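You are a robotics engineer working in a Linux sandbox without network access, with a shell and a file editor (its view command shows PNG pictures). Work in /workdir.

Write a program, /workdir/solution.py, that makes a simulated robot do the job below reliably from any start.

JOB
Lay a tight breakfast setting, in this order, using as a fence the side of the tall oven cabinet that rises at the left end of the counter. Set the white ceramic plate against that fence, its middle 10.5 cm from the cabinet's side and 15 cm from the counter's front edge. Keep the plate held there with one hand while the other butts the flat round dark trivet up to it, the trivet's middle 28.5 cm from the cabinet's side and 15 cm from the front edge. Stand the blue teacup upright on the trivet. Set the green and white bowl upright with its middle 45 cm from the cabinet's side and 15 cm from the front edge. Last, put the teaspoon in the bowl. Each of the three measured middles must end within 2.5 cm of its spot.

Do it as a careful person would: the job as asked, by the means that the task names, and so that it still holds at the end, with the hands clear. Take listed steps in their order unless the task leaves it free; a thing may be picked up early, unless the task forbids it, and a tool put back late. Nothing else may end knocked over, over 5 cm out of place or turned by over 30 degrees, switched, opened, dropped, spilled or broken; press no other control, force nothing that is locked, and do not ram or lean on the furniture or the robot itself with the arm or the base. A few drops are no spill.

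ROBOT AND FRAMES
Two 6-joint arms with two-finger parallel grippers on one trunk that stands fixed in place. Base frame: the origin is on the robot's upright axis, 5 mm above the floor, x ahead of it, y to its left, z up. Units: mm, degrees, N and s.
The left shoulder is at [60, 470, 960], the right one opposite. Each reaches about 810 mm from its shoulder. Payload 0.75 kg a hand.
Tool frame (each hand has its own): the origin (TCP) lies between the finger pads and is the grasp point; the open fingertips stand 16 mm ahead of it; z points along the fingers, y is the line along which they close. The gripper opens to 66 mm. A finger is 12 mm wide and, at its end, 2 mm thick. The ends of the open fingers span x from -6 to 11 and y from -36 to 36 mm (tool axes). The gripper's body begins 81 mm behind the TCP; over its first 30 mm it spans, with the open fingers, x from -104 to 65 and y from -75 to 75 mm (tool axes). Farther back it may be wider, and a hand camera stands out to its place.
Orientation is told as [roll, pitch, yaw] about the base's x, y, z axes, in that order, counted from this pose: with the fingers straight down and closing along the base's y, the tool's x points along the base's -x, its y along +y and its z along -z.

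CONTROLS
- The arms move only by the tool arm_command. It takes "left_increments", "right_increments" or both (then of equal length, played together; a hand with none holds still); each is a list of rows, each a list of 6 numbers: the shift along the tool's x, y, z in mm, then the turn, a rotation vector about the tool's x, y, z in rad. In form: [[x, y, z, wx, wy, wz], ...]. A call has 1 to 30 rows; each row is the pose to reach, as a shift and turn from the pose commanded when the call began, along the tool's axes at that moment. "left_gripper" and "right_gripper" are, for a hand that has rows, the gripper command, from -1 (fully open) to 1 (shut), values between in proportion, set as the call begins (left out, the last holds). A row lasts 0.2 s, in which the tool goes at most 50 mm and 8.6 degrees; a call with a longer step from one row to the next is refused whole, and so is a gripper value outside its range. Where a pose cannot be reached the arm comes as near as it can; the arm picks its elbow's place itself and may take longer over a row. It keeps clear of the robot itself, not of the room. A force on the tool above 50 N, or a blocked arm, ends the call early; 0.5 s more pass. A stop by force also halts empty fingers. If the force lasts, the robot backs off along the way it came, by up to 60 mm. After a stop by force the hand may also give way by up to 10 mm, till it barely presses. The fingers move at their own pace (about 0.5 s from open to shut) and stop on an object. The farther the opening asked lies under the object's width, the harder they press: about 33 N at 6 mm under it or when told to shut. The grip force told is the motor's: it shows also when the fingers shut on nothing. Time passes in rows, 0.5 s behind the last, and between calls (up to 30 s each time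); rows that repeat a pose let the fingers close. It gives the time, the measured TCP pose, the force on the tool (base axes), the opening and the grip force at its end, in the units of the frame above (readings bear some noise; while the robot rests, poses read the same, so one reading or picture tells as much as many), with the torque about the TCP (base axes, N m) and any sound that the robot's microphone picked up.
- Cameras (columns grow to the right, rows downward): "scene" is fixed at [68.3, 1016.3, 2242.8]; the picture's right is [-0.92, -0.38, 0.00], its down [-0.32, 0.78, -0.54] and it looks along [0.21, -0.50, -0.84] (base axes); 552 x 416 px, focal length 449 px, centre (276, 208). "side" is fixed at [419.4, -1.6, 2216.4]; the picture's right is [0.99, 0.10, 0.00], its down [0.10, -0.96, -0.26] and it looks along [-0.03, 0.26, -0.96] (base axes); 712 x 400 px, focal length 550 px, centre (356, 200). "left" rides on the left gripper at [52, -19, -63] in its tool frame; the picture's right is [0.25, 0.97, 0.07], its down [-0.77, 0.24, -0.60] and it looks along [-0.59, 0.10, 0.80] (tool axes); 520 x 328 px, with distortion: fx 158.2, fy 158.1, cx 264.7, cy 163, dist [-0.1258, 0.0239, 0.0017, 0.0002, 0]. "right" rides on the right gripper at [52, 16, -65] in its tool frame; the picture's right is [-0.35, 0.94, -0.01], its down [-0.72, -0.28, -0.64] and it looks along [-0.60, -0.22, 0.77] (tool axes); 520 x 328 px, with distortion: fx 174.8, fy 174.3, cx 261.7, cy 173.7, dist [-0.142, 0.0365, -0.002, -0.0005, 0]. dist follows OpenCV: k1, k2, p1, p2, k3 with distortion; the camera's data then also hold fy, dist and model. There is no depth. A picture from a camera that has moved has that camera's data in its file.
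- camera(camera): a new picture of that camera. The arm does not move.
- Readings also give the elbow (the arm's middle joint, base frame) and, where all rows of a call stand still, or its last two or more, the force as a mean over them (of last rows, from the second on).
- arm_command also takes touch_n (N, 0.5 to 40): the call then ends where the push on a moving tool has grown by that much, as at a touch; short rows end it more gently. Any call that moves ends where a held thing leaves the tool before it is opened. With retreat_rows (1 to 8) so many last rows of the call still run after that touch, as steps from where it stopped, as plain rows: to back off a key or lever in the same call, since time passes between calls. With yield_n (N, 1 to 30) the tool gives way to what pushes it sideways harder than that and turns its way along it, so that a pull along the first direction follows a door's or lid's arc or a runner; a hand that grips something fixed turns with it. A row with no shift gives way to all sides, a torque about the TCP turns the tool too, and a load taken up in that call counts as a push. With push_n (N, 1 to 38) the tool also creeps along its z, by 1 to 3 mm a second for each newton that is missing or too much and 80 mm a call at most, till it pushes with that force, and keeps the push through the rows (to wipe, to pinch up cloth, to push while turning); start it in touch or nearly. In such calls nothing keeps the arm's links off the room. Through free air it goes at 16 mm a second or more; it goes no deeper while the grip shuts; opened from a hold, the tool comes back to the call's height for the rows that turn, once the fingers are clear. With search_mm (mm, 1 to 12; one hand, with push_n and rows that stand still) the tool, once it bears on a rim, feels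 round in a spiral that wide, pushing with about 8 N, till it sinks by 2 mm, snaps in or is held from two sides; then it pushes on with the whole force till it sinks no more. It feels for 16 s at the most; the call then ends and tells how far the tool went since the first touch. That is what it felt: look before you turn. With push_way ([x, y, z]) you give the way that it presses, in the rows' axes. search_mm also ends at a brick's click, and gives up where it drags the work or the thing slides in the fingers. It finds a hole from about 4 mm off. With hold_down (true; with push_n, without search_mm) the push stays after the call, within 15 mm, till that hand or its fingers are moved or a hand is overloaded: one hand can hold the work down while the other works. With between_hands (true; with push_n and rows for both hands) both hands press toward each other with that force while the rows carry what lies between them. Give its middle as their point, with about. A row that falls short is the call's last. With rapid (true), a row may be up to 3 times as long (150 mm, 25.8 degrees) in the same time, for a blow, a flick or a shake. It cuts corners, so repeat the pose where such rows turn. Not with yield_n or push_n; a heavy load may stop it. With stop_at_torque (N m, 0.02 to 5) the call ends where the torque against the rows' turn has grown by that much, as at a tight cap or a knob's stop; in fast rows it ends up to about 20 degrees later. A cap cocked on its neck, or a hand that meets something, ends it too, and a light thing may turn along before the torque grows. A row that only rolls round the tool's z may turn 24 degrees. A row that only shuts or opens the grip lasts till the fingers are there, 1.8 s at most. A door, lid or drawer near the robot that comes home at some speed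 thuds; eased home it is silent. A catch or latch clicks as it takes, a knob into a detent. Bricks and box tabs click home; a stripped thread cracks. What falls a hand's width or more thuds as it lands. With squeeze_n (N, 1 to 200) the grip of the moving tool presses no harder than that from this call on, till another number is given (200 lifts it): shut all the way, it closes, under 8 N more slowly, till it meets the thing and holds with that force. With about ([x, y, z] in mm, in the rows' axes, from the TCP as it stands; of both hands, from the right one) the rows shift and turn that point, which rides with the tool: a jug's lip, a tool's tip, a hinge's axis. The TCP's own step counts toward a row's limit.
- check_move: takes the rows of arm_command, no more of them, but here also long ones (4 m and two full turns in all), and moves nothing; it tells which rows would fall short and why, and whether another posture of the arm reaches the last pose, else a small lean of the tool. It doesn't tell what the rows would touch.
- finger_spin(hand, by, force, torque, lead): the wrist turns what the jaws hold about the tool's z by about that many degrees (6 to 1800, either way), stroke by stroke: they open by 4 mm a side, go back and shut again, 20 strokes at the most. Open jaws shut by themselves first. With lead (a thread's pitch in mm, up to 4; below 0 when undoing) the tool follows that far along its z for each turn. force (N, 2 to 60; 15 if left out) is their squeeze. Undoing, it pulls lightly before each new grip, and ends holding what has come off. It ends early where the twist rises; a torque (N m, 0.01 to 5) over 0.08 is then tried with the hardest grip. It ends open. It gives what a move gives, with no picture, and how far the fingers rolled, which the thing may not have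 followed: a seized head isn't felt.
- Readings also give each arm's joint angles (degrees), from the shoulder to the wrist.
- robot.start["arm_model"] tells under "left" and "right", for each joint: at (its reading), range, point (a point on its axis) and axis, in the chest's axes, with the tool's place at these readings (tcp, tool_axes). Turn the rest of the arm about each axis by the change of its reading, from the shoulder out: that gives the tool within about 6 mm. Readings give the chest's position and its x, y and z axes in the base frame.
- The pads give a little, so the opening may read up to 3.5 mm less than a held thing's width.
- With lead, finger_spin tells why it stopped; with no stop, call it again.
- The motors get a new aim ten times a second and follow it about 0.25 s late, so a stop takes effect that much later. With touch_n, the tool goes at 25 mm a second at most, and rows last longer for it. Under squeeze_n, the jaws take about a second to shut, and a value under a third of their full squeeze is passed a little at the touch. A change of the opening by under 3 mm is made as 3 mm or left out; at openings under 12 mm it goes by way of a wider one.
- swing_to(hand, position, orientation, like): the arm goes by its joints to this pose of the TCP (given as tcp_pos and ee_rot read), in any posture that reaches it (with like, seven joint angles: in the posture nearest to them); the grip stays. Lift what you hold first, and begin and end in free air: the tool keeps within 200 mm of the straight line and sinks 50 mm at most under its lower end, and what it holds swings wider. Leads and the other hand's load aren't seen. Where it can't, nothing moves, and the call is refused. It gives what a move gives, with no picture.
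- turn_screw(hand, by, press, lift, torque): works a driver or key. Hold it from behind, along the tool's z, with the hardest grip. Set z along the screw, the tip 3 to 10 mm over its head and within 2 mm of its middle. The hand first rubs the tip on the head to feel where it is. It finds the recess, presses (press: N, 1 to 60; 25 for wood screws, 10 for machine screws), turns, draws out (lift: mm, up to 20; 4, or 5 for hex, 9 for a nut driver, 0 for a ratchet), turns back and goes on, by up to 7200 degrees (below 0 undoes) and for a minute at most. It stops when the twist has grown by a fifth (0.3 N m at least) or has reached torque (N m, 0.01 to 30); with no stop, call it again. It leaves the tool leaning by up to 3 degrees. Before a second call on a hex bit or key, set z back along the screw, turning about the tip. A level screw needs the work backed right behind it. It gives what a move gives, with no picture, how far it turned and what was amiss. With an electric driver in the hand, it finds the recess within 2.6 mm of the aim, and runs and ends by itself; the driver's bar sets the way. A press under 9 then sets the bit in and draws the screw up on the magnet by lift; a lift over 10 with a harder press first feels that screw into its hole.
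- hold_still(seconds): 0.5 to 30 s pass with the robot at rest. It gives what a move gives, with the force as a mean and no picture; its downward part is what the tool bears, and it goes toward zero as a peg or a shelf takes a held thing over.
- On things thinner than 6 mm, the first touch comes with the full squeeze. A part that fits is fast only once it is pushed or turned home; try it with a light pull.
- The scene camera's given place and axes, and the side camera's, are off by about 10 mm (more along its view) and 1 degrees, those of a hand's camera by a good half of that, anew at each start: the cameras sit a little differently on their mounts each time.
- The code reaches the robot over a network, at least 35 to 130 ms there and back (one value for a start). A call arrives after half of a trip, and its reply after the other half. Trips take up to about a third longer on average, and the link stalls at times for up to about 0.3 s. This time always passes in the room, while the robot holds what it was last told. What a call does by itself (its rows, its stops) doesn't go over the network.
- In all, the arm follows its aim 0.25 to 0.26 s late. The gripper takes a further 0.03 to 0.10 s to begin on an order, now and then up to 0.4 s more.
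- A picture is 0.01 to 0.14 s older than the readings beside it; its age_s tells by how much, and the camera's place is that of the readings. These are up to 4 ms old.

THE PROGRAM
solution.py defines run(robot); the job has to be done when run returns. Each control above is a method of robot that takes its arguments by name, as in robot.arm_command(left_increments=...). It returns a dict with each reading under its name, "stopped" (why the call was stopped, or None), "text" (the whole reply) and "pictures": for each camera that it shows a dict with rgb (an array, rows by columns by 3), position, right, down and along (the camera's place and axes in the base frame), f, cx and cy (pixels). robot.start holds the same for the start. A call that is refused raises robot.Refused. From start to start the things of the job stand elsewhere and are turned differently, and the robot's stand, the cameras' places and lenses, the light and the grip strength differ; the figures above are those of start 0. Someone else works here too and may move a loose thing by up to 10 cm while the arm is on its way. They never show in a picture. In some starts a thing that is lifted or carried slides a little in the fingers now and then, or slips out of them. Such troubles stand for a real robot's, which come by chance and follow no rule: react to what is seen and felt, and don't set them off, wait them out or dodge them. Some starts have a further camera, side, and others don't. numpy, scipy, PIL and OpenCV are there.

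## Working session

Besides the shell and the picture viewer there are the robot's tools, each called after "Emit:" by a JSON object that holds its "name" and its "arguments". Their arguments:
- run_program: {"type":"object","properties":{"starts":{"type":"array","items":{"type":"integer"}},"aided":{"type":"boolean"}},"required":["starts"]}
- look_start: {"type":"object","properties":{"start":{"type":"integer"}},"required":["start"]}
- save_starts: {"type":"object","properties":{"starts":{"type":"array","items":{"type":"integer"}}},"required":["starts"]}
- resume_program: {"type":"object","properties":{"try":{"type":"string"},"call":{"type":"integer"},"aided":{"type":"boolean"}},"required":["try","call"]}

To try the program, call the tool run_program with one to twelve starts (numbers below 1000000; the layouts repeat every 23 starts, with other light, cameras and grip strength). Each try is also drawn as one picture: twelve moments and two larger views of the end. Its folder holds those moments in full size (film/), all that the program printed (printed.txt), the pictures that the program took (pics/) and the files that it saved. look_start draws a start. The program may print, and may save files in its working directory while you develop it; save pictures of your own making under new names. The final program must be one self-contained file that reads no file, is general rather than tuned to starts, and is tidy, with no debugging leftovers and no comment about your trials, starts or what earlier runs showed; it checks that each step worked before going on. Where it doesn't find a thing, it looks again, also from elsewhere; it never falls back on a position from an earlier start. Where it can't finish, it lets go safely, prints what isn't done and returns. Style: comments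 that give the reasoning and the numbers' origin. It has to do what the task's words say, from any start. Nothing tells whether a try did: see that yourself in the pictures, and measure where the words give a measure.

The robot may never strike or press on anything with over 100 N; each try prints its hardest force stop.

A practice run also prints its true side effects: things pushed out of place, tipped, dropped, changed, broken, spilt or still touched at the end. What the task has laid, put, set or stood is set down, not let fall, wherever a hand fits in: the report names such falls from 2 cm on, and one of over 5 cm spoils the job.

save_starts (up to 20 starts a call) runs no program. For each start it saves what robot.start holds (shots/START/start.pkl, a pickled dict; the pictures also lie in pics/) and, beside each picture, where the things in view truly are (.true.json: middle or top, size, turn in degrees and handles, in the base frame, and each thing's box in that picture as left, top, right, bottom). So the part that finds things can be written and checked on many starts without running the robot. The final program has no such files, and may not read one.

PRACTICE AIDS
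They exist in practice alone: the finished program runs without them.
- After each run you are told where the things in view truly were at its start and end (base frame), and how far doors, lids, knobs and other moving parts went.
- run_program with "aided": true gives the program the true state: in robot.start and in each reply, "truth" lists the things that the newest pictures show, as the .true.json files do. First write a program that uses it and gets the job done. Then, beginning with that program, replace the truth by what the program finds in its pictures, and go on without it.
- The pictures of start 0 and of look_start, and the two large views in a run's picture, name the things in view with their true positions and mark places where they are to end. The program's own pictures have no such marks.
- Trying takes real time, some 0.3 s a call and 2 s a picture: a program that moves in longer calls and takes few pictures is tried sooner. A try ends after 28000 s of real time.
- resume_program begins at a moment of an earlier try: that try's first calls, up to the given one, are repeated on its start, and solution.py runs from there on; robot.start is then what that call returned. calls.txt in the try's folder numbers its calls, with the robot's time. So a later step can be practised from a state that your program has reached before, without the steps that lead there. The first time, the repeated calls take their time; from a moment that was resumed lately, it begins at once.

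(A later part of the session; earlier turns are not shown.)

```bash
cd /workdir/runs && grep -n -B6 -A3 "!! stroke" 016_*/log.txt 015_*/log.txt | cut -c1-200 | head -150
```

```text
016_start15/log.txt-186-  locate right 206 [-0.4 10.  -5.9 -2.1 -1.8  0.2]
016_start15/log.txt-187-  find cup OK 0.78 r42.0 [421. 320.   0.] 55 TRUE [412. 316.] z[ 0. 62.] tilt 0 yaw 71.0
016_start15/log.txt-188-   #208 mv r [392. 297.  59.] miss [-9.9 13.5  1.7 -0.  -0.   1.2] J [ 34  52   0  39  16  41 -26] o 32.1
016_start15/log.txt-189-   #209 mv r [403. 306.  57.] miss [-1.8  2.9 -0.4  0.3  0.2 -0. ] J [ 32  53   0  37  18  42 -27] o 32.1
016_start15/log.txt-190-   #210 grip r (0,) {'squeeze': 32} 6.5 [402. 305.  56.]
016_start15/log.txt-191-   #211 mv r [392. 297.  83.] miss [-23.7  31.6  -9.4  -0.6   1.2   2.8] J [ 36  53   0  33  15  46 -23] o 6.2
016_start15/log.txt:192:  !! stroke Setback("the right arm's move was stopped")
016_start15/log.txt-193-PRINT Setback: the right arm's move was stopped.
016_start15/log.txt-194-   #213 grip r (32,) {} 32.4 [382. 289.  68.]
016_start15/log.txt-195-   #214 mv r [397. 272. 106.] miss [-4.8 -1.7 27.5  1.3 -2.   0.4] J [ 34  42   0  43  16  46 -25] o 32.4
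--
016_start15/log.txt-213-  locate right 197 [-1.1  9.4 -5.6 -2.1 -1.9  0.1]
016_start15/log.txt-214-  find cup OK 0.81 r42.0 [411. 315.   0.] 55 TRUE [401. 311.] z[ 0. 62.] tilt 0 yaw 69.0
016_start15/log.txt-215-   #235 mv r [382. 292.  59.] miss [-0.1  1.4 -4.  -0.5 -0.1  0.4] J [ 34  53   0  37  15  41 -24] o 32.1
016_start15/log.txt-216-   #236 mv r [384. 293.  63.] miss [ 0.3  1.9 -5.5 -0.3  0.   0.2] J [ 34  53   0  36  15  42 -24] o 32.1
016_start15/log.txt-217-   #237 grip r (0,) {'squeeze': 32} 6.5 [383. 293.  57.]
016_start15/log.txt-218-   #238 mv r [383. 292.  83.] miss [ -1.3   1.1 -16.2  -0.9   1.8   0.1] J [ 34  53   0  34  15  45 -23] o 6.2
016_start15/log.txt:219:  !! stroke Setback("the right arm's move was stopped")
016_start15/log.txt-220-PRINT Setback: the right arm's move was stopped.
016_start15/log.txt-221-   #240 grip r (32,) {} 32.1 [383. 289.  61.]
016_start15/log.txt-222-   #241 mv r [397. 272.  99.] miss [-0.2 -3.4  2.7  0.3 -0.4 -0.1] J [ 34  44   0  46  15  43 -24] o 32.1
--
016_start15/log.txt-234-  locate right 214 [-1.4  9.5 -5.5 -2.1 -1.9 -0. ]
016_start15/log.txt-235-  find cup OK 0.87 r42.0 [410. 315.   0.] 55 TRUE [400. 312.] z[ 0. 62.] tilt 0 yaw 76.0
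016_start15/log.txt-236-   #256 mv r [381. 292.  59.] miss [ 0.7  2.1  2.6  0.2 -0.6  0.3] J [ 34  53   0  36  15  41 -24] o 32.1
016_start15/log.txt-237-   #257 grip r (0,) {'squeeze': 32} 5.1 [378. 293.  60.]
016_start15/log.txt-238-   #258 mv r [382. 291.  83.] miss [ -0.4   1.7 -17.5  -0.6   1.1   0.1] J [ 34  53   0  35  15  43 -24] o 5.1
016_start15/log.txt-239-   #259 mv r [382. 291.  83.] miss [  1.4   1.4 -10.5  -0.2   0.5  -0.2] J [ 34  53   0  34  14  43 -23] o 5.1
016_start15/log.txt:240:  !! stroke Trouble("the right arm's move was stopped")
016_start15/log.txt-241-PRINT Giving up: the right arm's move was stopped.
016_start15/log.txt-242-   #261 grip r (32,) {} 32.1 [381. 292.  67.]
016_start15/log.txt-243-   #262 mv r [396. 274. 104.] miss [ 0.4 -3.6 30.6  1.4 -2.5 -0.2] J [ 34  42   0  44  15  42 -24] o 32.1
--
016_start3/log.txt-259-  find spoon OK 0.37 r70.0 [496. 287.   0.] 52 TRUE [506. 294.] z[ 0. 14.] tilt 0 yaw -130.0
016_start3/log.txt-260-   #316 mv r [492. 289.  16.] miss [-4.1  0.3  1.3 -0.2  1.   0.1] J [ 27  47   0  43   5  77 -26] o 30.2
016_start3/log.txt-261-   #317 grip r (14,) {} 15.1 [490. 283.  16.]
016_start3/log.txt-262-   #318 mv r [492. 289.  14.] miss [-5.9  2.6  2.3  0.1  1.2  0.4] J [ 28  47   0  44   6  77 -26] o 14.8
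016_start3/log.txt-263-   #319 mv r [494. 295.  12.] miss [ 1.6  4.2  5.2  0.7 -0.6  0.4] J [ 27  49   0  40   6  77 -26] o 14.3
016_start3/log.txt-264-   #320 grip r (0,) {'squeeze': 32} 5.5 [490. 298.  17.]
016_start3/log.txt:265:  !! stroke Setback("the right arm's move was stopped")
016_start3/log.txt-266-PRINT Setback: the right arm's move was stopped.
016_start3/log.txt-267-   #322 grip r (30,) {} 29.9 [496. 286. 141.]
016_start3/log.txt-268-   #323 mv r [505. 274. 186.] miss [-4.2 -0.3 10.3  0.2 -0.3  0.2] J [ 27  35   0  34   6  86 -25] o 29.9
--
016_start3/log.txt-290-  find spoon OK 0.55 r65.0 [422. 291.   0.] -162 TRUE [430. 288.] z[-4. 19.] tilt 176 yaw -163.0
016_start3/log.txt-291-   #349 mv r [430. 282.  20.] miss [-2.7 -6.7  2.6 -0.2  0.8 -0.3] J [24 49  0 43 32 71  8] o 29.9
016_start3/log.txt-292-   #350 grip r (14,) {} 14.0 [436. 280.  19.]
016_start3/log.txt-293-   #351 mv r [430. 282.  11.] miss [-1.1 -4.8  7.2 -0.1  0.7 -0. ] J [24 50  0 43 32 70  8] o 14.0
016_start3/log.txt-294-   #352 mv r [425. 282.   5.] miss [ 2.6 -5.3 13.3  0.4 -0.2 -0.5] J [25 51  0 41 32 70  9] o 14.0
016_start3/log.txt-295-   #353 grip r (0,) {'squeeze': 32} 2.1 [424. 285.  16.]
016_start3/log.txt:296:  !! stroke Setback("the right arm's move was stopped")
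016_start3/log.txt-297-PRINT Setback: the right arm's move was stopped.
016_start3/log.txt-298-   #355 grip r (30,) {} 29.9 [428. 282.  43.]
016_start3/log.txt-299-   #356 mv r [446. 279.  85.] miss [-0.2 -1.4  3.5  0.3 -0.6 -0.1] J [23 44  0 42 32 74 10] o 29.9
--
016_start4/log.txt-100-   #119 mv r [425. 238.  62.] miss [-0.9  0.9 -3.  -0.   0.5  0.1] J [ 35  41   0  56  23  40 -37] o 32.0
016_start4/log.txt-101-   #120 grip r (0,) {'squeeze': 32} 6.1 [425. 237.  58.]
016_start4/log.txt-102-   #121 mv r [424. 235.  82.] miss [ -3.3   1.8 -17.1  -0.8   1.7  -0. ] J [ 35  41   0  54  21  42 -34] o 5.8
016_start4/log.txt-103-   #122 mv r [424. 235.  82.] miss [-0.3  0.7  0.6  0.   0.6 -0. ] J [ 35  40   0  53  21  43 -34] o 5.8
016_start4/log.txt-104-   #123 mv r [255. 129.  82.] miss [ -0.2  -0.2 -11.5  -0.9   0.6  -0.1] J [56 49  0 40 -2 45 -4] o 5.8
016_start4/log.txt-105-   #124 mv r [255. 129.  82.] miss [-0.8  0.8 -5.6 -0.5  0.8 -0.2] J [56 49  0 38 -2 46 -3] o 5.8
016_start4/log.txt:106:  !! stroke Setback("the right arm's move was stopped")
016_start4/log.txt-107-PRINT Setback: the right arm's move was stopped.
016_start4/log.txt-108-   #126 grip r (32,) {} 32.0 [254. 127.  70.]
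016_start4/log.txt-109-   #127 mv r [270. 113. 110.] miss [-2.6 -1.6 21.8  1.7 -1.3 -0.1] J [56 40  0 45 -2 47 -3] o 32.0
--
015_start12/log.txt-52-   #65 grip r (66.0,) {} 66.0 [594.  51. 105.]
015_start12/log.txt-53-   #66 mv r [590.  51.  61.] miss [-0.3  0.3 -0.2 -0.   0.3 -0. ] J [ 28  -6   0 113   1  72 -40] o 66.0
015_start12/log.txt-54-  locate right 201 [ 1.5 -3.4 -6.2 -1.3  0.6 -1.7]
015_start12/log.txt-55-  find trivet OK 0.83 r75.0 [513.  76.   0.]  TRUE [508.  77.] z[-1. 11.] tilt 0 yaw 82.0
015_start12/log.txt-56-   #71 mv r [590.  52.  11.] miss [-0.3 -0.2  7.3  0.1 -0.4 -0.2] J [ 28  -4   0 119   1  63 -40] o 64.7
015_start12/log.txt-57-   #72 mv r [590.  52.   4.] miss [ 0.1 -0.4 14.3  0.6 -0.9  0.2] J [ 28  -4   0 119   1  63 -41] o 66.0
015_start12/log.txt:58:  !! stroke Setback('the right arm was stopped: stopped in row 6 (right hand): the force on the tool passed its limit at 50 N (the readings are from after the stop); the command
015_start12/log.txt-59-PRINT Setback: the right arm was stopped: stopped in row 6 (right hand): the force on the tool passed its limit at 50 N (the readings are from after the stop); the commanded pos
015_start12/log.txt-60-   #74 grip r (66.0,) {} 66.0 [589.  52.  18.]
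015_start12/log.txt-61-   #75 mv r [589.  52.  66.] miss [ 0.3  0.1 -0.5  0.3 -0.4 -0.5] J [ 29  -7   0 112   0  72 -42] o 66.0
--
015_start12/log.txt-72-   #87 grip r (66.0,) {} 66.0 [591.  49. 105.]
015_start12/log.txt-73-   #88 mv r [591.  50.  61.] miss [ 1.1  0.4 -0.1  0.1  0.2 -0.8] J [ 28  -6   0 113   1  72 -40] o 66.0
015_start12/log.txt-74-  locate right 281 [ 1.2 -3.1 -5.9 -1.4  0.7 -1.7]
015_start12/log.txt-75-  find trivet OK 0.84 r78.0 [515.  75.   0.]  TRUE [508.  77.] z[-1. 11.] tilt 0 yaw 82.0
015_start12/log.txt-76-   #93 mv r [592.  50.  11.] miss [ 1.4 -0.1  7.7  0.4 -0.6 -1. ] J [ 28  -4   0 119   1  63 -40] o 64.9
015_start12/log.txt-77-   #94 mv r [592.  49.   3.] miss [ 3.8  0.1 15.3  0.7 -1.3 -0.2] J [ 28  -4   0 120   1  62 -41] o 66.0
015_start12/log.txt:78:  !! stroke Setback('the right arm was stopped: stopped in row 6 (right hand): the force on the tool passed its limit at 50 N (the readings are from after the stop); the command
015_start12/log.txt-79-PRINT Setback: the right arm was stopped: stopped in row 6 (right hand): the force on the tool passed its limit at 50 N (the readings are from after the stop); the commanded pos
015_start12/log.txt-80-   #96 grip r (66.0,) {} 66.0 [591.  52.  19.]
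015_start12/log.txt-81-   #97 mv r [591.  51.  67.] miss [ 2.9  1.4 -0.8  0.5 -0.9 -0.4] J [ 28  -7   0 113   0  71 -41] o 66.0
--
015_start12/log.txt-92-   #109 grip r (66.0,) {} 66.0 [590.  50. 103.]
015_start12/log.txt-93-   #110 mv r [591.  50.  61.] miss [ 2.   0.5  0.7  0.2 -0.3 -0.7] J [ 28  -6   0 113   1  72 -40] o 66.0
015_start12/log.txt-94-  locate right 307 [ 1.4 -3.1 -6.3 -1.3  0.6 -1.7]
015_start12/log.txt-95-  find trivet OK 0.85 r78.0 [515.  75.   0.]  TRUE [508.  77.] z[-1. 11.] tilt 0 yaw 82.0
015_start12/log.txt-96-   #115 mv r [593.  50.  11.] miss [ 2.9  1.9  7.2  0.5 -0.8 -0.5] J [ 28  -4   0 119   1  63 -40] o 66.0
015_start12/log.txt-97-   #116 mv r [595.  48.   4.] miss [ 5.7  3.6 14.9  1.2 -1.8 -0.4] J [ 28  -4   0 120   1  62 -41] o 66.0
015_start12/log.txt:98:  !! stroke Setback('the right arm was stopped: stopped in row 7 (right hand): the force on the tool passed its limit at 50 N (the readings are from after the stop); the command
015_start12/log.txt-99-PRINT Setback: the right arm was stopped: stopped in row 7 (right hand): the force on the tool passed its limit at 50 N (the readings are from after the stop); the commanded pos
015_start12/log.txt-100-   #118 grip r (66.0,) {} 66.0 [589.  53.  19.]
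015_start12/log.txt-101-   #119 mv r [588.  52.  67.] miss [ 1.8  2.7  0.5  0.6 -0.8 -0.8] J [ 29  -7   0 112   0  72 -40] o 66.0
--
015_start12/log.txt-112-   #131 grip r (66.0,) {} 66.0 [590.  50. 106.]
015_start12/log.txt-113-   #132 mv r [591.  50.  61.] miss [ 1.7  1.2  0.   0.2 -0.4 -0.7] J [ 28  -6   0 113   1  72 -40] o 66.0
015_start12/log.txt-114-  locate right 308 [ 1.5 -3.5 -6.2 -1.3  0.6 -1.6]
015_start12/log.txt-115-  find trivet OK 0.84 r78.0 [515.  75.   0.]  TRUE [508.  77.] z[-1. 11.] tilt 0 yaw 82.0
015_start12/log.txt-116-   #137 mv r [593.  50.  11.] miss [ 3.   2.2  7.3  0.7 -0.8 -1.3] J [ 28  -4   0 119   1  63 -40] o 64.7
015_start12/log.txt-117-   #138 mv r [595.  47.   4.] miss [ 6.3  4.  15.1  1.4 -1.8 -0.8] J [ 28  -4   0 120   2  62 -40] o 66.0
015_start12/log.txt:118:  !! stroke Setback('the right arm was stopped: stopped in row 7 (right hand): the force on the tool passed its limit at 50 N (the readings are from after the stop); the comman
015_start12/log.txt-119-PRINT Setback: the right arm was stopped: stopped in row 7 (right hand): the force on the tool passed its limit at 50 N (the readings are from after the stop); the commanded po
015_start12/log.txt-120-   #140 grip r (66.0,) {} 66.0 [588.  53.  19.]
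015_start12/log.txt-121-   #141 mv r [588.  53.  67.] miss [ 2.6  1.2 -1.   0.6 -0.9 -0.9] J [ 28  -7   0 112   1  71 -40] o 66.0
--
015_start12/log.txt-132-   #153 grip r (66.0,) {} 66.0 [589.  53. 106.]
015_start12/log.txt-133-   #154 mv r [591.  50.  61.] miss [ 2.2  1.1  0.7  0.2 -0.4 -0.7] J [ 28  -6   0 113   1  72 -40] o 66.0
015_start12/log.txt-134-  locate right 314 [ 1.4 -3.  -6.2 -1.3  0.6 -1.7]
015_start12/log.txt-135-  find trivet OK 0.84 r78.0 [515.  75.   0.]  TRUE [508.  77.] z[-1. 11.] tilt 0 yaw 82.0
015_start12/log.txt-136-   #159 mv r [593.  51.  11.] miss [ 3.2  1.1  7.2  0.6 -0.8 -1.3] J [ 28  -4   0 119   1  63 -40] o 64.7
015_start12/log.txt-137-   #160 mv r [594.  47.   4.] miss [ 6.7  2.1 14.8  1.2 -1.8 -0.8] J [ 27  -4   0 120   1  62 -41] o 66.0
015_start12/log.txt:138:  !! stroke Setback('the right arm was stopped: stopped in row 7 (right hand): the force on the tool passed its limit at 50 N (the readings are from after the stop); the comman
015_start12/log.txt-139-PRINT Setback: the right arm was stopped: stopped in row 7 (right hand): the force on the tool passed its limit at 50 N (the readings are from after the stop); the commanded po
015_start12/log.txt-140-   #162 grip r (66.0,) {} 66.0 [589.  54.  19.]
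015_start12/log.txt-141-   #163 mv r [589.  54.  67.] miss [ 2.8  1.4 -0.1  0.8 -0.8 -0.9] J [ 28  -7   0 112   0  72 -41] o 66.0
--
015_start12/log.txt-152-   #175 grip r (66.0,) {} 66.0 [590.  51. 105.]
015_start12/log.txt-153-   #176 mv r [591.  50.  61.] miss [ 2.3  0.6 -0.9  0.6 -0.2 -1.3] J [ 28  -6   0 113   1  72 -40] o 66.0
015_start12/log.txt-154-  locate right 301 [ 1.5 -3.5 -6.2 -1.3  0.7 -1.6]
015_start12/log.txt-155-  find trivet OK 0.83 r75.0 [513.  75.   0.]  TRUE [508.  77.] z[-1. 11.] tilt 0 yaw 82.0
015_start12/log.txt-156-   #181 mv r [591.  51.  11.] miss [ 1.9  0.9  7.2  0.6 -0.9 -0.4] J [ 28  -4   0 119   1  63 -40] o 66.0
015_start12/log.txt-157-   #182 mv r [592.  49.   4.] miss [ 3.8  1.7 14.7  1.  -1.7 -0.2] J [ 28  -4   0 120   1  62 -40] o 66.0
015_start12/log.txt:158:  !! stroke Setback('the right arm was stopped: stopped in row 6 (right hand): the force on the tool passed its limit at 50 N (the readings are from after the stop); the comman
015_start12/log.txt-159-PRINT Setback: the right arm was stopped: stopped in row 6 (right hand): the force on the tool passed its limit at 50 N (the readings are from after the stop); the commanded po
015_start12/log.txt-160-   #184 grip r (66.0,) {} 66.0 [588.  53.  19.]
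015_start12/log.txt-161-   #185 mv r [588.  52.  67.] miss [ 5.9  3.   1.5  0.5 -0.8 -0.6] J [ 29  -6   0 111   0  72 -41] o 66.0
--
015_start12/log.txt-172-   #197 grip r (66.0,) {} 66.0 [588.  52. 105.]
015_start12/log.txt-173-   #198 mv r [590.  50.  61.] miss [ 1.7  1.2  0.5  0.4 -0.1 -0.4] J [ 28  -6   0 113   1  72 -40] o 66.0
015_start12/log.txt-174-  locate right 316 [ 1.6 -3.1 -6.1 -1.3  0.7 -1.7]
015_start12/log.txt-175-  find trivet OK 0.83 r78.0 [515.  74.   0.]  TRUE [508.  77.] z[-1. 11.] tilt 0 yaw 82.0
015_start12/log.txt-176-   #203 mv r [592.  50.  11.] miss [ 0.1  2.3  7.3  0.6 -0.7 -0.5] J [ 28  -4   0 119   1  63 -40] o 65.0
015_start12/log.txt-177-   #204 mv r [595.  50.   4.] miss [ 0.3  4.2 14.5  1.3 -1.1 -0.5] J [ 28  -5   0 120   2  62 -41] o 65.0
015_start12/log.txt:178:  !! stroke Setback('the right arm was stopped: stopped in row 6 (right hand): the force on the tool passed its limit at 50 N (the readings are from after the stop); the comman
015_start12/log.txt-179-PRINT Setback: the right arm was stopped: stopped in row 6 (right hand): the force on the tool passed its limit at 50 N (the readings are from after the stop); the commanded po
015_start12/log.txt-180-   #206 grip r (66.0,) {} 66.0 [589.  51.  18.]
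015_start12/log.txt-181-   #207 mv r [589.  50.  66.] miss [ 3.4  1.6  0.4  0.6 -0.7 -1. ] J [ 28  -7   0 112   1  72 -41] o 66.0
--
015_start12/log.txt-194-   #221 mv r [591.  50.  61.] miss [ 0.4  1.1 -3.2  0.2  0.1 -0.7] J [ 28  -6   0 114   1  72 -40] o 66.0
015_start12/log.txt-195-   #222 mv r [591.  50.  61.] miss [ 0.6  1.2 -1.8  0.3 -0.1 -0.7] J [ 28  -6   0 113   1  72 -40] o 66.0
015_start12/log.txt-196-  locate right 412 [ 1.8 -3.4 -6.7 -1.3  0.7 -1.6]
015_start12/log.txt-197-  find trivet OK 0.83 r78.0 [515.  75.   0.]  TRUE [508.  77.] z[-1. 11.] tilt 0 yaw 82.0
015_start12/log.txt-198-   #227 mv r [593.  50.  11.] miss [ 1.2  2.   6.8  0.7 -0.8 -1.2] J [ 28  -4   0 119   1  63 -40] o 65.0
015_start12/log.txt-199-   #228 mv r [595.  49.   4.] miss [ 2.9  3.7 13.7  1.5 -1.3 -0.9] J [ 28  -4   0 120   2  62 -40] o 66.0
015_start12/log.txt:200:  !! stroke Setback('the right arm was stopped: stopped in row 6 (right hand): the force on the tool passed its limit at 50 N (the readings are from after the stop); the comman
```

```bash
cd /workdir/runs && ls 016_start3 016_start3/film | head -40; cat 016_start3/printed.txt; grep -h "find spoon\|grip . (0" 016_start{3,4,11}/log.txt 015_*/log.txt 014_*/log.txt | cut -c1-150 | grep -B1 -A1 "grip" | grep -v "^--" | grep -A1 "find spoon" | head -70
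```

```text
016_start3:
bare.png
calls.txt
film
film.png
log.txt
pics
printed.txt
rec.pkl
solution.py

016_start3/film:
00_0s.png
01_43s.png
02_126s.png
03_174s.png
04_236s.png
05_307s.png
06_373s.png
07_410s.png
08_449s.png
09_491s.png
10_543s.png
11_558s.png
Setback: the spoon is no longer seen where it was.
Setback: the spoon is no longer seen where it was.
Setback: the spoon is no longer seen where it was.
Setback: the spoon is no longer seen where it was.
Setback: the spoon is no longer seen where it was.
Setback: the spoon is no longer seen where it was.
Setback: the right arm's move was stopped.
Setback: no hand can get at the spoon.
Setback: the right arm's move was stopped.
Setback: no hand can get at the spoon.
Setback: no hand can get at the spoon.
Setback: no hand can get at the spoon.
Setback: no hand can get at the spoon.
Setback: no hand can get at the spoon.
Not done: putting the spoon in its place.
  find spoon OK 0.47 r75.0 [496. 289.   0.] 56 TRUE [506. 294.] z[ 0. 14.] tilt 0 yaw -130.0
   #62 grip l (0,) {'squeeze': 32} 2.1 [294.  48.  22.]
--
  find spoon OK 0.48 r75.0 [489. 293.   0.] 52 TRUE [506. 294.] z[ 0. 14.] tilt 0 yaw -130.0
  find spoon OK 0.37 r70.0 [496. 287.   0.] 52 TRUE [506. 294.] z[ 0. 14.] tilt 0 yaw -130.0
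   #320 grip r (0,) {'squeeze': 32} 5.5 [490. 298.  17.]
  find spoon OK 0.52 r65.0 [420. 298.   0.] -168 TRUE [430. 288.] z[-4. 19.] tilt 176 yaw -163.0
  find spoon OK 0.55 r65.0 [422. 291.   0.] -162 TRUE [430. 288.] z[-4. 19.] tilt 176 yaw -163.0
   #353 grip r (0,) {'squeeze': 32} 2.1 [424. 285.  16.]
  find spoon OK 0.52 r70.0 [400. 284.   0.] -160 TRUE [406. 281.] z[-4. 19.] tilt 176 yaw -159.0
  find spoon OK 0.48 r70.0 [645. 286.   0.] 22 TRUE [636. 282.] z[ 0. 14.] tilt 0 yaw -158.0
   #59 grip l (0,) {'squeeze': 32} 4.5 [334.  57.  24.]
--
  find spoon OK 0.77 r75.0 [647. 288.   0.] 24 TRUE [636. 282.] z[ 0. 14.] tilt 0 yaw -158.0
  find spoon OK 0.77 r70.0 [647. 286.   0.] 24 TRUE [636. 282.] z[ 0. 14.] tilt 0 yaw -158.0
   #178 grip r (0,) {'squeeze': 32} 5.1 [638. 287.  20.]
  find spoon OK 1.00 r0.0 [451. 159.  -0.]  TRUE [433. 179.] z[ 1. 86.] tilt 34 yaw -141.0
  find spoon NO 0.26 r65.0 [393. 208.   0.] -152 TRUE [618. 295.] z[ 0. 15.] tilt 0 yaw 116.0
   #67 grip l (0,) {'squeeze': 32} 3.8 [231. 104.  25.]
--
  find spoon OK 0.38 r65.0 [458. 108.   0.] -110 TRUE [618. 295.] z[ 0. 15.] tilt 0 yaw 116.0
  find spoon OK 0.79 r75.0 [613. 295.   0.] -64 TRUE [618. 295.] z[ 0. 15.] tilt 0 yaw 116.0
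   #200 grip r (0,) {'squeeze': 32} 5.8 [621. 294.  17.]
  find spoon OK 1.00 r0.0 [454. 150.   0.]  TRUE [474. 171.] z[ 2. 97.] tilt 34 yaw 149.0
  find spoon OK 0.46 r75.0 [478. 253.   0.] -60 TRUE [474. 171.] z[ 2. 97.] tilt 34 yaw 149.0
   #236 grip r (0,) {'squeeze': 32} 3.8 [427.  82.  66.]
  find spoon NO 0.29 r65.0 [519. 209.   0.] 140 TRUE [466. 173.] z[ 2. 97.] tilt 34 yaw 148.0
  find spoon OK 0.61 r65.0 [531. 217.   0.] 134 TRUE [463. 170.] z[ 2. 97.] tilt 34 yaw 148.0
   #278 grip r (0,) {'squeeze': 32} 0.0 [512. 197.  17.]
  find spoon OK 1.00 r0.0 [448. 152.  -0.]  TRUE [442. 156.] z[ 1. 97.] tilt 34 yaw 153.0
  find spoon OK 1.00 r0.0 [428. 133.  -0.]  TRUE [442. 156.] z[ 1. 97.] tilt 34 yaw 153.0
   #310 grip r (0,) {'squeeze': 32} 9.9 [491. 164.  62.]
  find spoon OK 0.58 r65.0 [436. 114.   0.] -122 TRUE [458. 174.] z[ 2. 96.] tilt 33 yaw 150.0
  find spoon OK 0.64 r75.0 [559. 301.   0.] 162 TRUE [552. 302.] z[ 0. 14.] tilt 0 yaw -18.0
   #48 grip l (0,) {'squeeze': 32} 7.3 [304.  48.  23.]
  find spoon OK 0.54 r75.0 [572. 328.   0.] -44 TRUE [550. 327.] z[ 0. 14.] tilt 0 yaw 140.0
   #50 grip l (0,) {'squeeze': 32} 3.5 [332.  61.  26.]
--
  find spoon OK 0.65 r75.0 [574. 330.   0.] -44 TRUE [550. 327.] z[ 0. 14.] tilt 0 yaw 140.0
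  find spoon OK 0.66 r65.0 [565. 322.   0.] -46 TRUE [550. 327.] z[ 0. 14.] tilt 0 yaw 140.0
   #249 grip r (0,) {'squeeze': 32} 1.6 [574. 323.  17.]
  find spoon OK 1.00 r0.0 [446. 154.  -0.]  TRUE [462. 156.] z[ 1. 90.] tilt 34 yaw 118.0
   #343 grip l (0,) {'squeeze': 32} 4.9 [94. 43. 23.]
  find spoon NO 0.26 r65.0 [337.  63.   0.] 112 TRUE [628. 280.] z[ 0. 15.] tilt 0 yaw -178.0
   #45 grip l (0,) {'squeeze': 32} 5.2 [305.  53.  24.]
  find spoon OK 0.46 r70.0 [498. 290.   0.] 56 TRUE [506. 294.] z[ 0. 14.] tilt 0 yaw -130.0
   #54 grip l (0,) {'squeeze': 32} 3.9 [298.  48.  23.]
--
  find spoon OK 0.45 r75.0 [492. 292.   0.] 52 TRUE [506. 294.] z[ 0. 14.] tilt 0 yaw -130.0
  find spoon OK 0.42 r75.0 [492. 291.   0.] 52 TRUE [506. 294.] z[ 0. 14.] tilt 0 yaw -130.0
   #652 grip r (0,) {'squeeze': 32} 6.0 [485. 294.  17.]
  find spoon OK 1.00 r0.0 [459. 141.   0.]  TRUE [443. 161.] z[ 2. 93.] tilt 34 yaw -128.0
  find spoon OK 0.48 r70.0 [654. 288.   0.] 22 TRUE [636. 282.] z[ 0. 14.] tilt 0 yaw -158.0
   #47 grip l (0,) {'squeeze': 32} 4.8 [332.  53.  24.]
  find spoon OK 0.66 r75.0 [624. 291.   0.] 166 TRUE [633. 287.] z[-1. 14.] tilt 0 yaw -13.0
   #54 grip l (0,) {'squeeze': 32} 5.5 [265.  99.  23.]
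--
  find spoon OK 0.82 r75.0 [623. 290.   0.] 166 TRUE [633. 287.] z[-1. 14.] tilt 0 yaw -13.0
  find spoon OK 0.62 r75.0 [623. 288.   0.] 166 TRUE [633. 287.] z[-1. 14.] tilt 0 yaw -13.0
   #160 grip l (0,) {'squeeze': 32} 5.9 [620. 279.  16.]
  find spoon OK 1.00 r0.0 [456. 144.  -0.]  TRUE [454. 113.] z[ 1. 94.] tilt 33 yaw -13.0
  find spoon OK 0.61 r70.0 [651. 315.   0.] 32 TRUE [647. 310.] z[-1. 14.] tilt 0 yaw -150.0
   #45 grip l (0,) {'squeeze': 32} 4.2 [302.  54.  25.]
--
  find spoon OK 0.65 r75.0 [648. 315.   0.] 32 TRUE [647. 310.] z[-1. 14.] tilt 0 yaw -150.0
  find spoon OK 0.48 r75.0 [646. 322.   0.] 36 TRUE [647. 310.] z[-1. 14.] tilt 0 yaw -150.0
   #227 grip r (0,) {'squeeze': 32} 5.6 [637. 318.  17.]
  find spoon OK 0.72 r75.0 [700.  96.   0.] 32 TRUE [700.  88.] z[-1. 14.] tilt 0 yaw -150.0
  find spoon OK 0.71 r75.0 [703.  93.   0.] 34 TRUE [700.  88.] z[-1. 14.] tilt 0 yaw -150.0
   #266 grip r (0,) {'squeeze': 32} 0.0 [678. 112.  21.]
```

```bash
cd /workdir/runs && for s in 15 3 18; do echo == $s; awk '/find trivet/{n++} n>=2' 016_start$s/log.txt | awk '/find cup/{exit} {print}' | cut -c1-150 | head -75; done
```

```text
== 15
  find trivet OK 0.92 r75.0 [499.  96.   0.]  TRUE [487. 100.] z[-1. 11.] tilt 0 yaw -86.0
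  plan 13 right (array([574.,  78.,  17.]), array([-15.,   2.,   0.,  82.])) (array([348., 132.,  17.]), array([20., -3.,  0., 82.]))
   #77 mv r [552.  83. 104.] miss [ 0.2  1.2 -1.   0.5  0.1 -0.2] J [ 37  29   0  59  -6 102 -46] o 65.9
  locate right 244 [ 5.1  2.1 -0.2 -2.8 -3.1 -0.3]
  find trivet OK 0.92 r72.0 [498.  99.   0.]  TRUE [487. 100.] z[-1. 11.] tilt 0 yaw -86.0
  plan 11 right (array([570.,  83.,  17.]), array([-15.,   2.,   0.,  83.])) (array([345., 134.,  17.]), array([20., -3.,  0., 83.]))
   #81 grip r (66.0,) {} 65.9 [550.  85. 104.]
   #82 mv r [558.  86.  60.] miss [-1.8  1.4 -1.8  0.1  0.6  0. ] J [ 36  29   0  68  -6  94 -47] o 65.9
  locate right 342 [ 5.1  2.  -0.6 -2.9 -3.1  0.2]
  find trivet OK 0.77 r75.0 [499.  95.   0.]  TRUE [487. 100.] z[-1. 11.] tilt 0 yaw -86.0
   #86 mv r [571.  79.  15.] miss [ 0.1  2.7  3.1  0.5 -0.   0.4] J [ 35  28   0  77  -7  86 -47] o 65.9
   #87 mv r [571.  79.  20.] miss [-1.6  1.6 -1.3  0.1  0.5  0.3] J [ 35  28   0  77  -7  86 -47] o 65.9
   #88 mv r [530.  89.  20.] miss [ 0.3 -0.2  1.8 -0.4 -0.   0.3] J [ 37  31   0  72  -2  84 -46] o 65.9
   #89 mv r [489.  99.  20.] miss [ 1.2 -2.1  0.7 -0.7 -0.   0. ] J [ 38  34   0  66   3  82 -45] o 65.9
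   #90 mv r [447. 109.  20.] miss [ 1.7 -8.3  1.8 -1.1  0.3 -1.1] J [ 39  36   0  62   8  79 -44] o 65.9
   #91 mv r [406. 119.  20.] miss [ 3.2 -7.1  3.2 -1.1  0.1 -1.1] J [ 40  40   0  56  12  76 -43] o 65.9
   #92 mv r [364. 129.  20.] miss [ 1.  -5.6  4.4 -1.  -0.5 -0.6] J [ 42  44   0  50  17  72 -43] o 65.9
  locate right 21 [ 5.1  2.  -0.6 -2.9 -3.1  0.2]
  find trivet OK 0.51 r78.0 [284. 153.   0.]  TRUE [284. 144.] z[-1. 11.] tilt 0 yaw -82.0
   #96 mv r [355. 128.  20.] miss [ 5.  -9.1  4.1 -1.1 -0.8  0.2] J [ 43  46   0  47  15  73 -42] o 65.9
   #97 mv r [355. 128.  20.] miss [ 5.1 -8.7  4.3 -1.3 -0.7  0.8] J [ 43  46   0  46  15  74 -42] o 65.9
   #98 mv r [355. 128.  20.] miss [ 5.  -8.6  4.3 -1.3 -0.9  0.9] J [ 43  46   0  46  15  74 -42] o 65.9
   #99 mv r [375. 129.  36.] miss [ -7.8   5.4 -10.3  -0.9   0.9   0.5] J [ 43  44   0  50  15  74 -43] o 65.9
   #100 grip r (66.0,) {} 65.9 [369. 122.  26.]
   #101 mv r [378. 120.  73.] miss [-0.9 -1.8 -8.5 -0.7  0.8  0.2] J [ 42  42   0  45  15  81 -42] o 65.9
   #102 mv r [399. 115. 132.] miss [ 1.4  0.5 -1.6  0.1 -0.2  0.2] J [ 41  40   0  35  15  92 -40] o 65.9
   #103 grip r (66.0,) {} 65.9 [398. 116. 130.]
  locate right 190 [ 3.7  4.1 -5.3 -2.3 -2.5 -1.3]
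  find trivet OK 0.90 r75.0 [289. 147.   0.]  TRUE [279. 145.] z[-1. 11.] tilt 0 yaw -83.0
  find plate OK 1.00 r103.0 [102. 152.   0.]  TRUE [102. 141.] z[-1. 24.] tilt 1 yaw -84.0
  plan 11 right (array([373., 129.,  17.]), array([15., -2.,  0., 83.])) (array([350., 134.,  17.]), array([25., -3.,  0., 83.]))
  plan 11 right (array([373., 129.,  17.]), array([15., -2.,  0., 83.])) (array([350., 134.,  17.]), array([25., -3.,  0., 83.]))
   #107 mv r [396. 124. 104.] miss [ -2.9  -0.8 -13.2  -1.1   1.5   0.1] J [ 41  43   0  38  14  90 -43] o 65.9
  locate right 164 [ 3.6  3.7 -5.4 -2.3 -2.5 -1. ]
  find trivet OK 0.88 r75.0 [290. 146.   0.]  TRUE [279. 145.] z[-1. 11.] tilt 0 yaw -83.0
  plan 10 right (array([372., 125.,  17.]), array([15., -2.,  0., 81.])) (array([348., 131.,  17.]), array([20., -3.,  0., 81.]))
   #111 grip r (66.0,) {} 65.9 [397. 121.  89.]
   #112 mv r [384. 122.  60.] miss [-24.1  19.2  -3.5  -0.3   0.6   2.7] J [ 45  43   0  44  13  82 -40] o 65.9
   #113 mv r [384. 122.  60.] miss [  0.9   1.2 -12.1  -0.6   0.6   0. ] J [ 42  44   0  43  13  83 -40] o 65.9
   #114 mv r [384. 122.  60.] miss [ 1.8  1.9  3.5  0.3 -0.3 -0.1] J [ 42  44   0  42  13  83 -40] o 65.9
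  locate right 165 [ 3.1  4.2 -5.6 -2.3 -2.7 -0.7]
  find trivet OK 0.69 r75.0 [289. 145.   0.]  TRUE [279. 145.] z[-1. 11.] tilt 0 yaw -83.0
   #118 mv r [372. 125.  15.] miss [-5.9  2.7  3.1 -0.7  0.1  0.1] J [ 44  46   0  46  12  78 -40] o 64.8
   #119 mv r [372. 125.  20.] miss [-4.8  3.5 -1.  -0.5  1.3 -0.7] J [ 43  47   0  44  13  79 -39] o 64.0
   #120 mv r [367. 126.  20.] miss [-2.2 -2.9 -0.1 -0.4  0.7 -0.6] J [ 42  43   0  52  17  71 -42] o 65.3
  locate right 27 [ 2.1  3.7 -5.8 -1.5 -2.4 -0.3]
  find trivet OK 0.57 r78.0 [283. 152.   0.]  TRUE [279. 145.] z[-1. 11.] tilt 0 yaw -83.0
   #124 mv r [359. 121.  20.] miss [ 2.4 -7.  -0.9 -1.5  0.3 -1.6] J [ 43  44   0  49  15  73 -39] o 65.9
   #125 mv r [359. 121.  20.] miss [ 2.  -6.8 -1.6 -2.1 -0.2 -1.4] J [ 43  44   0  49  14  74 -39] o 65.9
   #126 mv r [359. 121.  20.] miss [ 2.1 -6.7 -1.6 -2.1 -0.2 -1.4] J [ 43  44   0  49  14  73 -39] o 65.9
   #127 mv r [378. 120.  31.] miss [-7.6  5.2 -0.1 -0.2  0.1  1.1] J [ 43  41   0  52  14  74 -40] o 65.9
   #128 grip r (66.0,) {} 65.9 [372. 113.  30.]
   #129 mv r [381. 111.  77.] miss [ 1.5 -3.5  2.   0.  -0.  -0.4] J [ 42  39   0  48  14  81 -39] o 65.9
   #130 mv r [406. 107. 145.] miss [ 1.3 -0.4  0.6 -0.  -0.2 -0.1] J [ 40  37   0  38  14  92 -37] o 65.9
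   #131 grip r (66.0,) {} 65.9 [406. 108. 147.]
  locate right 180 [ 3.7  3.8 -4.8 -2.3 -2.5 -1.3]
  find trivet OK 0.99 r75.0 [290. 146.   0.]  TRUE [279. 145.] z[-1. 11.] tilt 0 yaw -83.0
  find plate OK 1.07 r101.0 [102. 150.   0.]  TRUE [101. 141.] z[ 0. 22.] tilt 1 yaw -84.0
  plan 11 right (array([373., 127.,  17.]), array([15., -2.,  0., 83.])) (array([348., 133.,  17.]), array([20., -3.,  0., 83.]))
  plan 11 right (array([373., 127.,  17.]), array([15., -2.,  0., 83.])) (array([348., 133.,  17.]), array([20., -3.,  0., 83.]))
   #135 mv r [396. 122. 104.] miss [ -6.    4.7 -21.   -1.2   1.9   0.4] J [ 42  44   0  37  14  91 -41] o 65.9
  locate right 206 [ 3.6  4.  -5.3 -2.3 -2.5 -1. ]
  find trivet OK 0.81 r75.0 [291. 145.   0.]  TRUE [279. 145.] z[-1. 11.] tilt 0 yaw -83.0
  plan 10 right (array([373., 124.,  17.]), array([15., -2.,  0., 81.])) (array([348., 131.,  17.]), array([20., -3.,  0., 81.]))
   #139 grip r (66.0,) {} 65.9 [390. 117.  82.]
   #140 mv r [385. 121.  60.] miss [-11.1   8.5  -2.9  -0.6   0.8   1.6] J [ 43  43   0  44  13  83 -40] o 65.9
   #141 mv r [385. 121.  60.] miss [-2.6 -3.7 -0.5 -0.6  0.5 -0.1] J [ 42  42   0  45  13  82 -40] o 65.9
   #142 mv r [385. 121.  60.] miss [ 2.7 -0.2  9.8  0.8 -0.9 -0.1] J [ 42  42   0  44  13  82 -40] o 65.9
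  locate right 193 [ 3.4  4.1 -5.4 -2.3 -2.7 -0.7]
  find trivet OK 0.71 r75.0 [289. 146.   0.]  TRUE [279. 145.] z[-1. 11.] tilt 0 yaw -83.0
   #146 mv r [372. 125.  15.] miss [-12.2   4.3   3.5  -1.5   0.7   0. ] J [ 44  46   0  46  12  78 -38] o 64.8
   #147 mv r [372. 125.  20.] miss [-8.5  4.9 -0.8 -0.2  1.5 -0.6] J [ 44  46   0  45  14  78 -38] o 64.0
   #148 mv r [367. 126.  21.] miss [-0.7 -3.1 -0.5 -0.3  0.7 -0.2] J [ 42  43   0  52  17  71 -42] o 65.6
  locate right 28 [ 2.4  3.7 -6.3 -1.7 -2.4 -0.5]
  find trivet OK 0.57 r75.0 [281. 152.   0.]  TRUE [279. 145.] z[-1. 11.] tilt 0 yaw -83.0
== 3
  find trivet OK 0.88 r75.0 [485.  98.   0.]  TRUE [489. 100.] z[-2. 10.] tilt 0 yaw -95.0
  plan 5 right (array([564.,  79.,  16.]), array([ 0., -0.,  0., 72.])) (array([344., 132.,  17.]), array([14., -5.,  0., 72.]))
   #79 grip r (66.0,) {} 66.0 [564.  80. 104.]
   #80 mv r [564.  79.  61.] miss [-3.3 -1.  -1.4 -0.1  0.6 -0. ] J [ 37   9   0  96   2  77 -35] o 66.0
   #81 mv r [564.  79.  61.] miss [ 0.9  1.6  1.4  0.2  0.  -0. ] J [ 37   9   0  95   2  76 -35] o 66.0
  locate right 261 [-0.8 -2.8  3.2 -0.5 -2.   0.8]
  find trivet OK 0.78 r75.0 [485.  98.   0.]  TRUE [489. 100.] z[-2. 10.] tilt 0 yaw -95.0
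   #86 mv r [564.  79.  14.] miss [-1.1 -0.4  1.3  0.1  0.1  0. ] J [ 37  12   0 102   2  68 -35] o 65.8
   #87 mv r [564.  79.  17.] miss [ 0.4  1.1 -0.2  0.1  0.1 -0.1] J [ 37  12   0 101   2  68 -35] o 66.0
   #88 mv r [524.  88.  17.] miss [-2.1 -1.8  0.7 -0.3  0.2  0.2] J [ 39  16   0  95   3  68 -33] o 66.0
   #89 mv r [484.  98.  18.] miss [ 0.5 -0.2  0.3 -0.2  0.2 -0.1] J [ 41  21   0  87   5  68 -31] o 66.0
   #90 mv r [443. 108.  18.] miss [ 0.6 -1.3 -1.  -0.3  0.2 -0.1] J [ 43  26   0  79   6  68 -30] o 66.0
   #91 mv r [403. 118.  18.] miss [-0.8 -1.6 -0.1 -0.4  0.1  0.1] J [ 45  32   0  70   7  69 -28] o 66.0
   #92 mv r [363. 128.  18.] miss [-0.9  0.4 -0.4 -0.6  0.   0.1] J [ 47  39   0  58   8  71 -26] o 66.0
  locate right 41 [-3.2 -4.1  4.  -0.2 -2.1  0.4]
  find trivet OK 0.78 r72.0 [294. 142.   0.]  TRUE [296. 144.] z[-2. 10.] tilt 0 yaw -93.0
   #97 mv r [339. 133.  18.] miss [-0.4 -1.7 -0.2 -0.2  0.2 -0.1] J [ 48  46   0  46   8  76 -24] o 66.0
   #98 mv r [353. 130.  30.] miss [ -0.8  -0.8 -12.1  -1.1   1.    0.2] J [ 47  43   0  50   8  76 -25] o 66.0
   #99 grip r (66.0,) {} 66.0 [354. 129.  18.]
   #100 mv r [361. 127.  65.] miss [ -0.9   1.5 -12.7  -0.8   0.7  -0. ] J [ 47  42   0  45   8  83 -24] o 66.0
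   #101 mv r [375. 123. 121.] miss [ 1.2  1.2  3.7  0.2 -0.3 -0.1] J [ 46  40   0  35   8  94 -24] o 66.0
   #102 grip r (66.0,) {} 66.0 [374. 125. 125.]
  locate right 192 [-3.2 -4.   2.2 -0.2 -2.  -0.3]
  find trivet OK 0.92 r72.0 [273. 149.   0.]  TRUE [273. 152.] z[-2. 10.] tilt 0 yaw -93.0
  find plate OK 1.02 r97.0 [ 93. 151.   0.]  TRUE [ 96. 151.] z[-5. 31.] tilt 4 yaw -97.0
   #107 grip l (26,) {} 25.7 [84. 48. 31.]
   #108 mv l [84. 26. 52.] miss [ 1.6 -0.1 10.7 -0.9 -1.3  0. ] J [ 53 -15   0 135 -56  36  -6] o 25.7
   #109 mv l [ 83. -24. 110.] miss [ 1.5 -2.5  8.6 -0.8 -1.1 -0.1] J [ 63 -26   0 133 -49  51 -11] o 25.7
   #110 grip l (66.0,) {} 65.8 [ 86. -22. 119.]
  plan 15 right (array([366., 274.,  58.]), array([ 28., -22.,   0.,  62.])) (array([254., 117.,  67.]), array([ 28., -22.,   0.,  62.]))
   #111 mv l [ 86. -22. 165.] miss [-0.5  0.1  2.5 -0.1 -0.5 -0.2] J [ 64 -29   0 125 -44  58 -19] o 65.8
   #112 mv l [  98. -155.  239.] miss [ 2.2 -0.   2.8 -0.1 -1.2  0.2] J [ 64 -20   0  91   0 108   4] o 65.8
   #113 mv r [378. 122. 165.] miss [-1.4 -2.4  0.2 -0.5  0.4 -0. ] J [ 46  36   0  36   8  94 -24] o 66.0
   #114 mv r [410. 245. 165.] miss [-2.4 -3.6 -0.1 -0.2  0.6 -0. ] J [ 34  34   0  43  12  71 -28] o 66.0
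   #115 mv r [410. 245. 131.] miss [-1.6 -1.4 -8.6 -0.7  1.3 -0. ] J [ 34  34   0  52  13  64 -30] o 66.0
  locate right 201 [-6.2 -3.5  2.1 -0.7 -2.   0.1]
== 18
  find trivet OK 0.91 r75.0 [499.  99.   0.]  TRUE [487. 100.] z[-1. 11.] tilt 0 yaw -94.0
  plan 10 right (array([578.,  82.,  16.]), array([ 0., -0.,  0., 74.])) (array([351., 132.,  16.]), array([ 38., -11.,   0.,  74.]))
   #67 grip r (66.0,) {} 65.9 [579.  83. 100.]
   #68 mv r [578.  82.  61.] miss [-1.6 -0.9  1.3 -0.2  0.7  0. ] J [ 40  24   0  74  -1  81 -31] o 65.9
  locate right 164 [ 2.  -7.5 -2.1  0.5  1.6  2.5]
  find trivet OK 0.70 r72.0 [497. 100.   0.]  TRUE [487. 100.] z[-1. 11.] tilt 0 yaw -94.0
   #72 mv r [577.  83.  14.] miss [-2.6 -1.9  4.  -0.4  0.4 -0.4] J [ 40  26   0  80  -2  74 -30] o 65.0
   #73 mv r [577.  83.  20.] miss [ 0.4  0.9 -1.  -0.1  0.1 -0.3] J [ 40  26   0  79  -2  74 -31] o 65.9
   #74 mv r [535.  92.  20.] miss [ 0.8  0.8  2.1 -0.2 -0.1  0. ] J [ 41  28   0  75   3  69 -31] o 65.9
   #75 mv r [494. 101.  20.] miss [-0.1 -0.6  1.  -0.5  0.2  0.1] J [ 42  31   0  72   7  63 -32] o 65.9
   #76 mv r [453. 110.  20.] miss [-0.7 -4.5  1.7 -0.5  0.1  0.4] J [ 43  34   0  69  12  56 -34] o 65.9
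   #77 mv r [411. 119.  20.] miss [-0.8 -0.9  2.4 -0.5 -0.1  0.2] J [ 44  38   0  64  16  50 -35] o 65.9
   #78 mv r [370. 128.  20.] miss [ 0.5 -2.9  2.6 -0.5 -0.1  0.2] J [ 45  43   0  58  22  44 -38] o 65.9
  locate right 65 [ 3.8 -4.6 -6.4  0.1 -0.2  2.1]
  find trivet OK 0.65 r72.0 [290. 151.   0.]  TRUE [285. 149.] z[-1. 11.] tilt 0 yaw -93.0
   #82 mv r [353. 129.  20.] miss [ 2.3 -0.1 -1.3  0.1 -0.3  0. ] J [ 46  46   0  52  20  46 -35] o 65.9
   #83 mv r [365. 129.  31.] miss [-2.8  0.6 -9.6 -0.9  1.  -0.1] J [ 46  44   0  56  20  46 -36] o 65.9
   #84 grip r (66.0,) {} 65.9 [365. 125.  21.]
   #85 mv r [383. 121.  62.] miss [-2.3  0.1 -7.5 -0.5  0.4  0.3] J [ 45  38   0  59  20  50 -36] o 65.9
   #86 mv r [425. 108. 110.] miss [ 1.1  0.4  1.4  0.1 -0.1 -0.2] J [ 43  28   0  66  21  53 -37] o 65.9
   #87 grip r (66.0,) {} 65.9 [425. 109. 111.]
  locate right 236 [ 3.2 -5.6 -4.9 -0.  -0.   2.4]
  find trivet OK 0.68 r72.0 [277. 151.   0.]  TRUE [270. 150.] z[-1. 11.] tilt 0 yaw -93.0
  find plate OK 0.94 r99.0 [ 91. 150.   0.]  TRUE [ 95. 148.] z[-3. 27.] tilt 2 yaw -94.0
   #91 grip l (26,) {} 25.8 [98. 51. 29.]
   #92 mv l [98. 29. 50.] miss [ 2.4  0.1  7.  -0.4 -1.1  0. ] J [ 40  -9   0 134 -67  29  -2] o 25.8
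   #93 mv l [ 97. -19. 105.] miss [ 0.3 -0.8  2.7 -0.2 -0.4 -0.1] J [ 48 -22   0 135 -54  40 -14] o 25.8
   #94 grip l (66.0,) {} 65.7 [ 98. -19. 108.]
  plan 29 right (array([471., 247.,  60.]), array([ 55., -24.,   0.,  73.])) (array([263., 118.,  69.]), array([ 55., -24.,   0.,  73.]))
   #95 mv l [ 98. -19. 165.] miss [ 0.1 -0.8  1.  -0.1 -0.2 -0.1] J [ 48 -26   0 126 -45  48 -26] o 65.7
   #96 mv l [ 170. -200.  247.] miss [ 0.4  0.   0.1 -0.  -1.  -0.1] J [ 67 -16   0  88  -4 108   9] o 65.7
   #97 mv r [426. 109. 165.] miss [-0.4 -2.2  5.   0.4 -0.4 -0. ] J [ 43  27   0  56  19  63 -33] o 65.9
   #98 mv r [545. 220. 165.] miss [-3.5 -0.4 -0.3 -0.2  0.7  0.2] J [ 21  21   0  77  56  46 -77] o 65.9
   #99 mv r [545. 220. 104.] miss [-1.7 -0.2 -8.9 -0.2  1.3  0.1] J [ 21  25   0  85  66  41 -91] o 65.9
  locate right 165 [ 6.6 -2.6 -3.   1.  -1.4  2.1]
```

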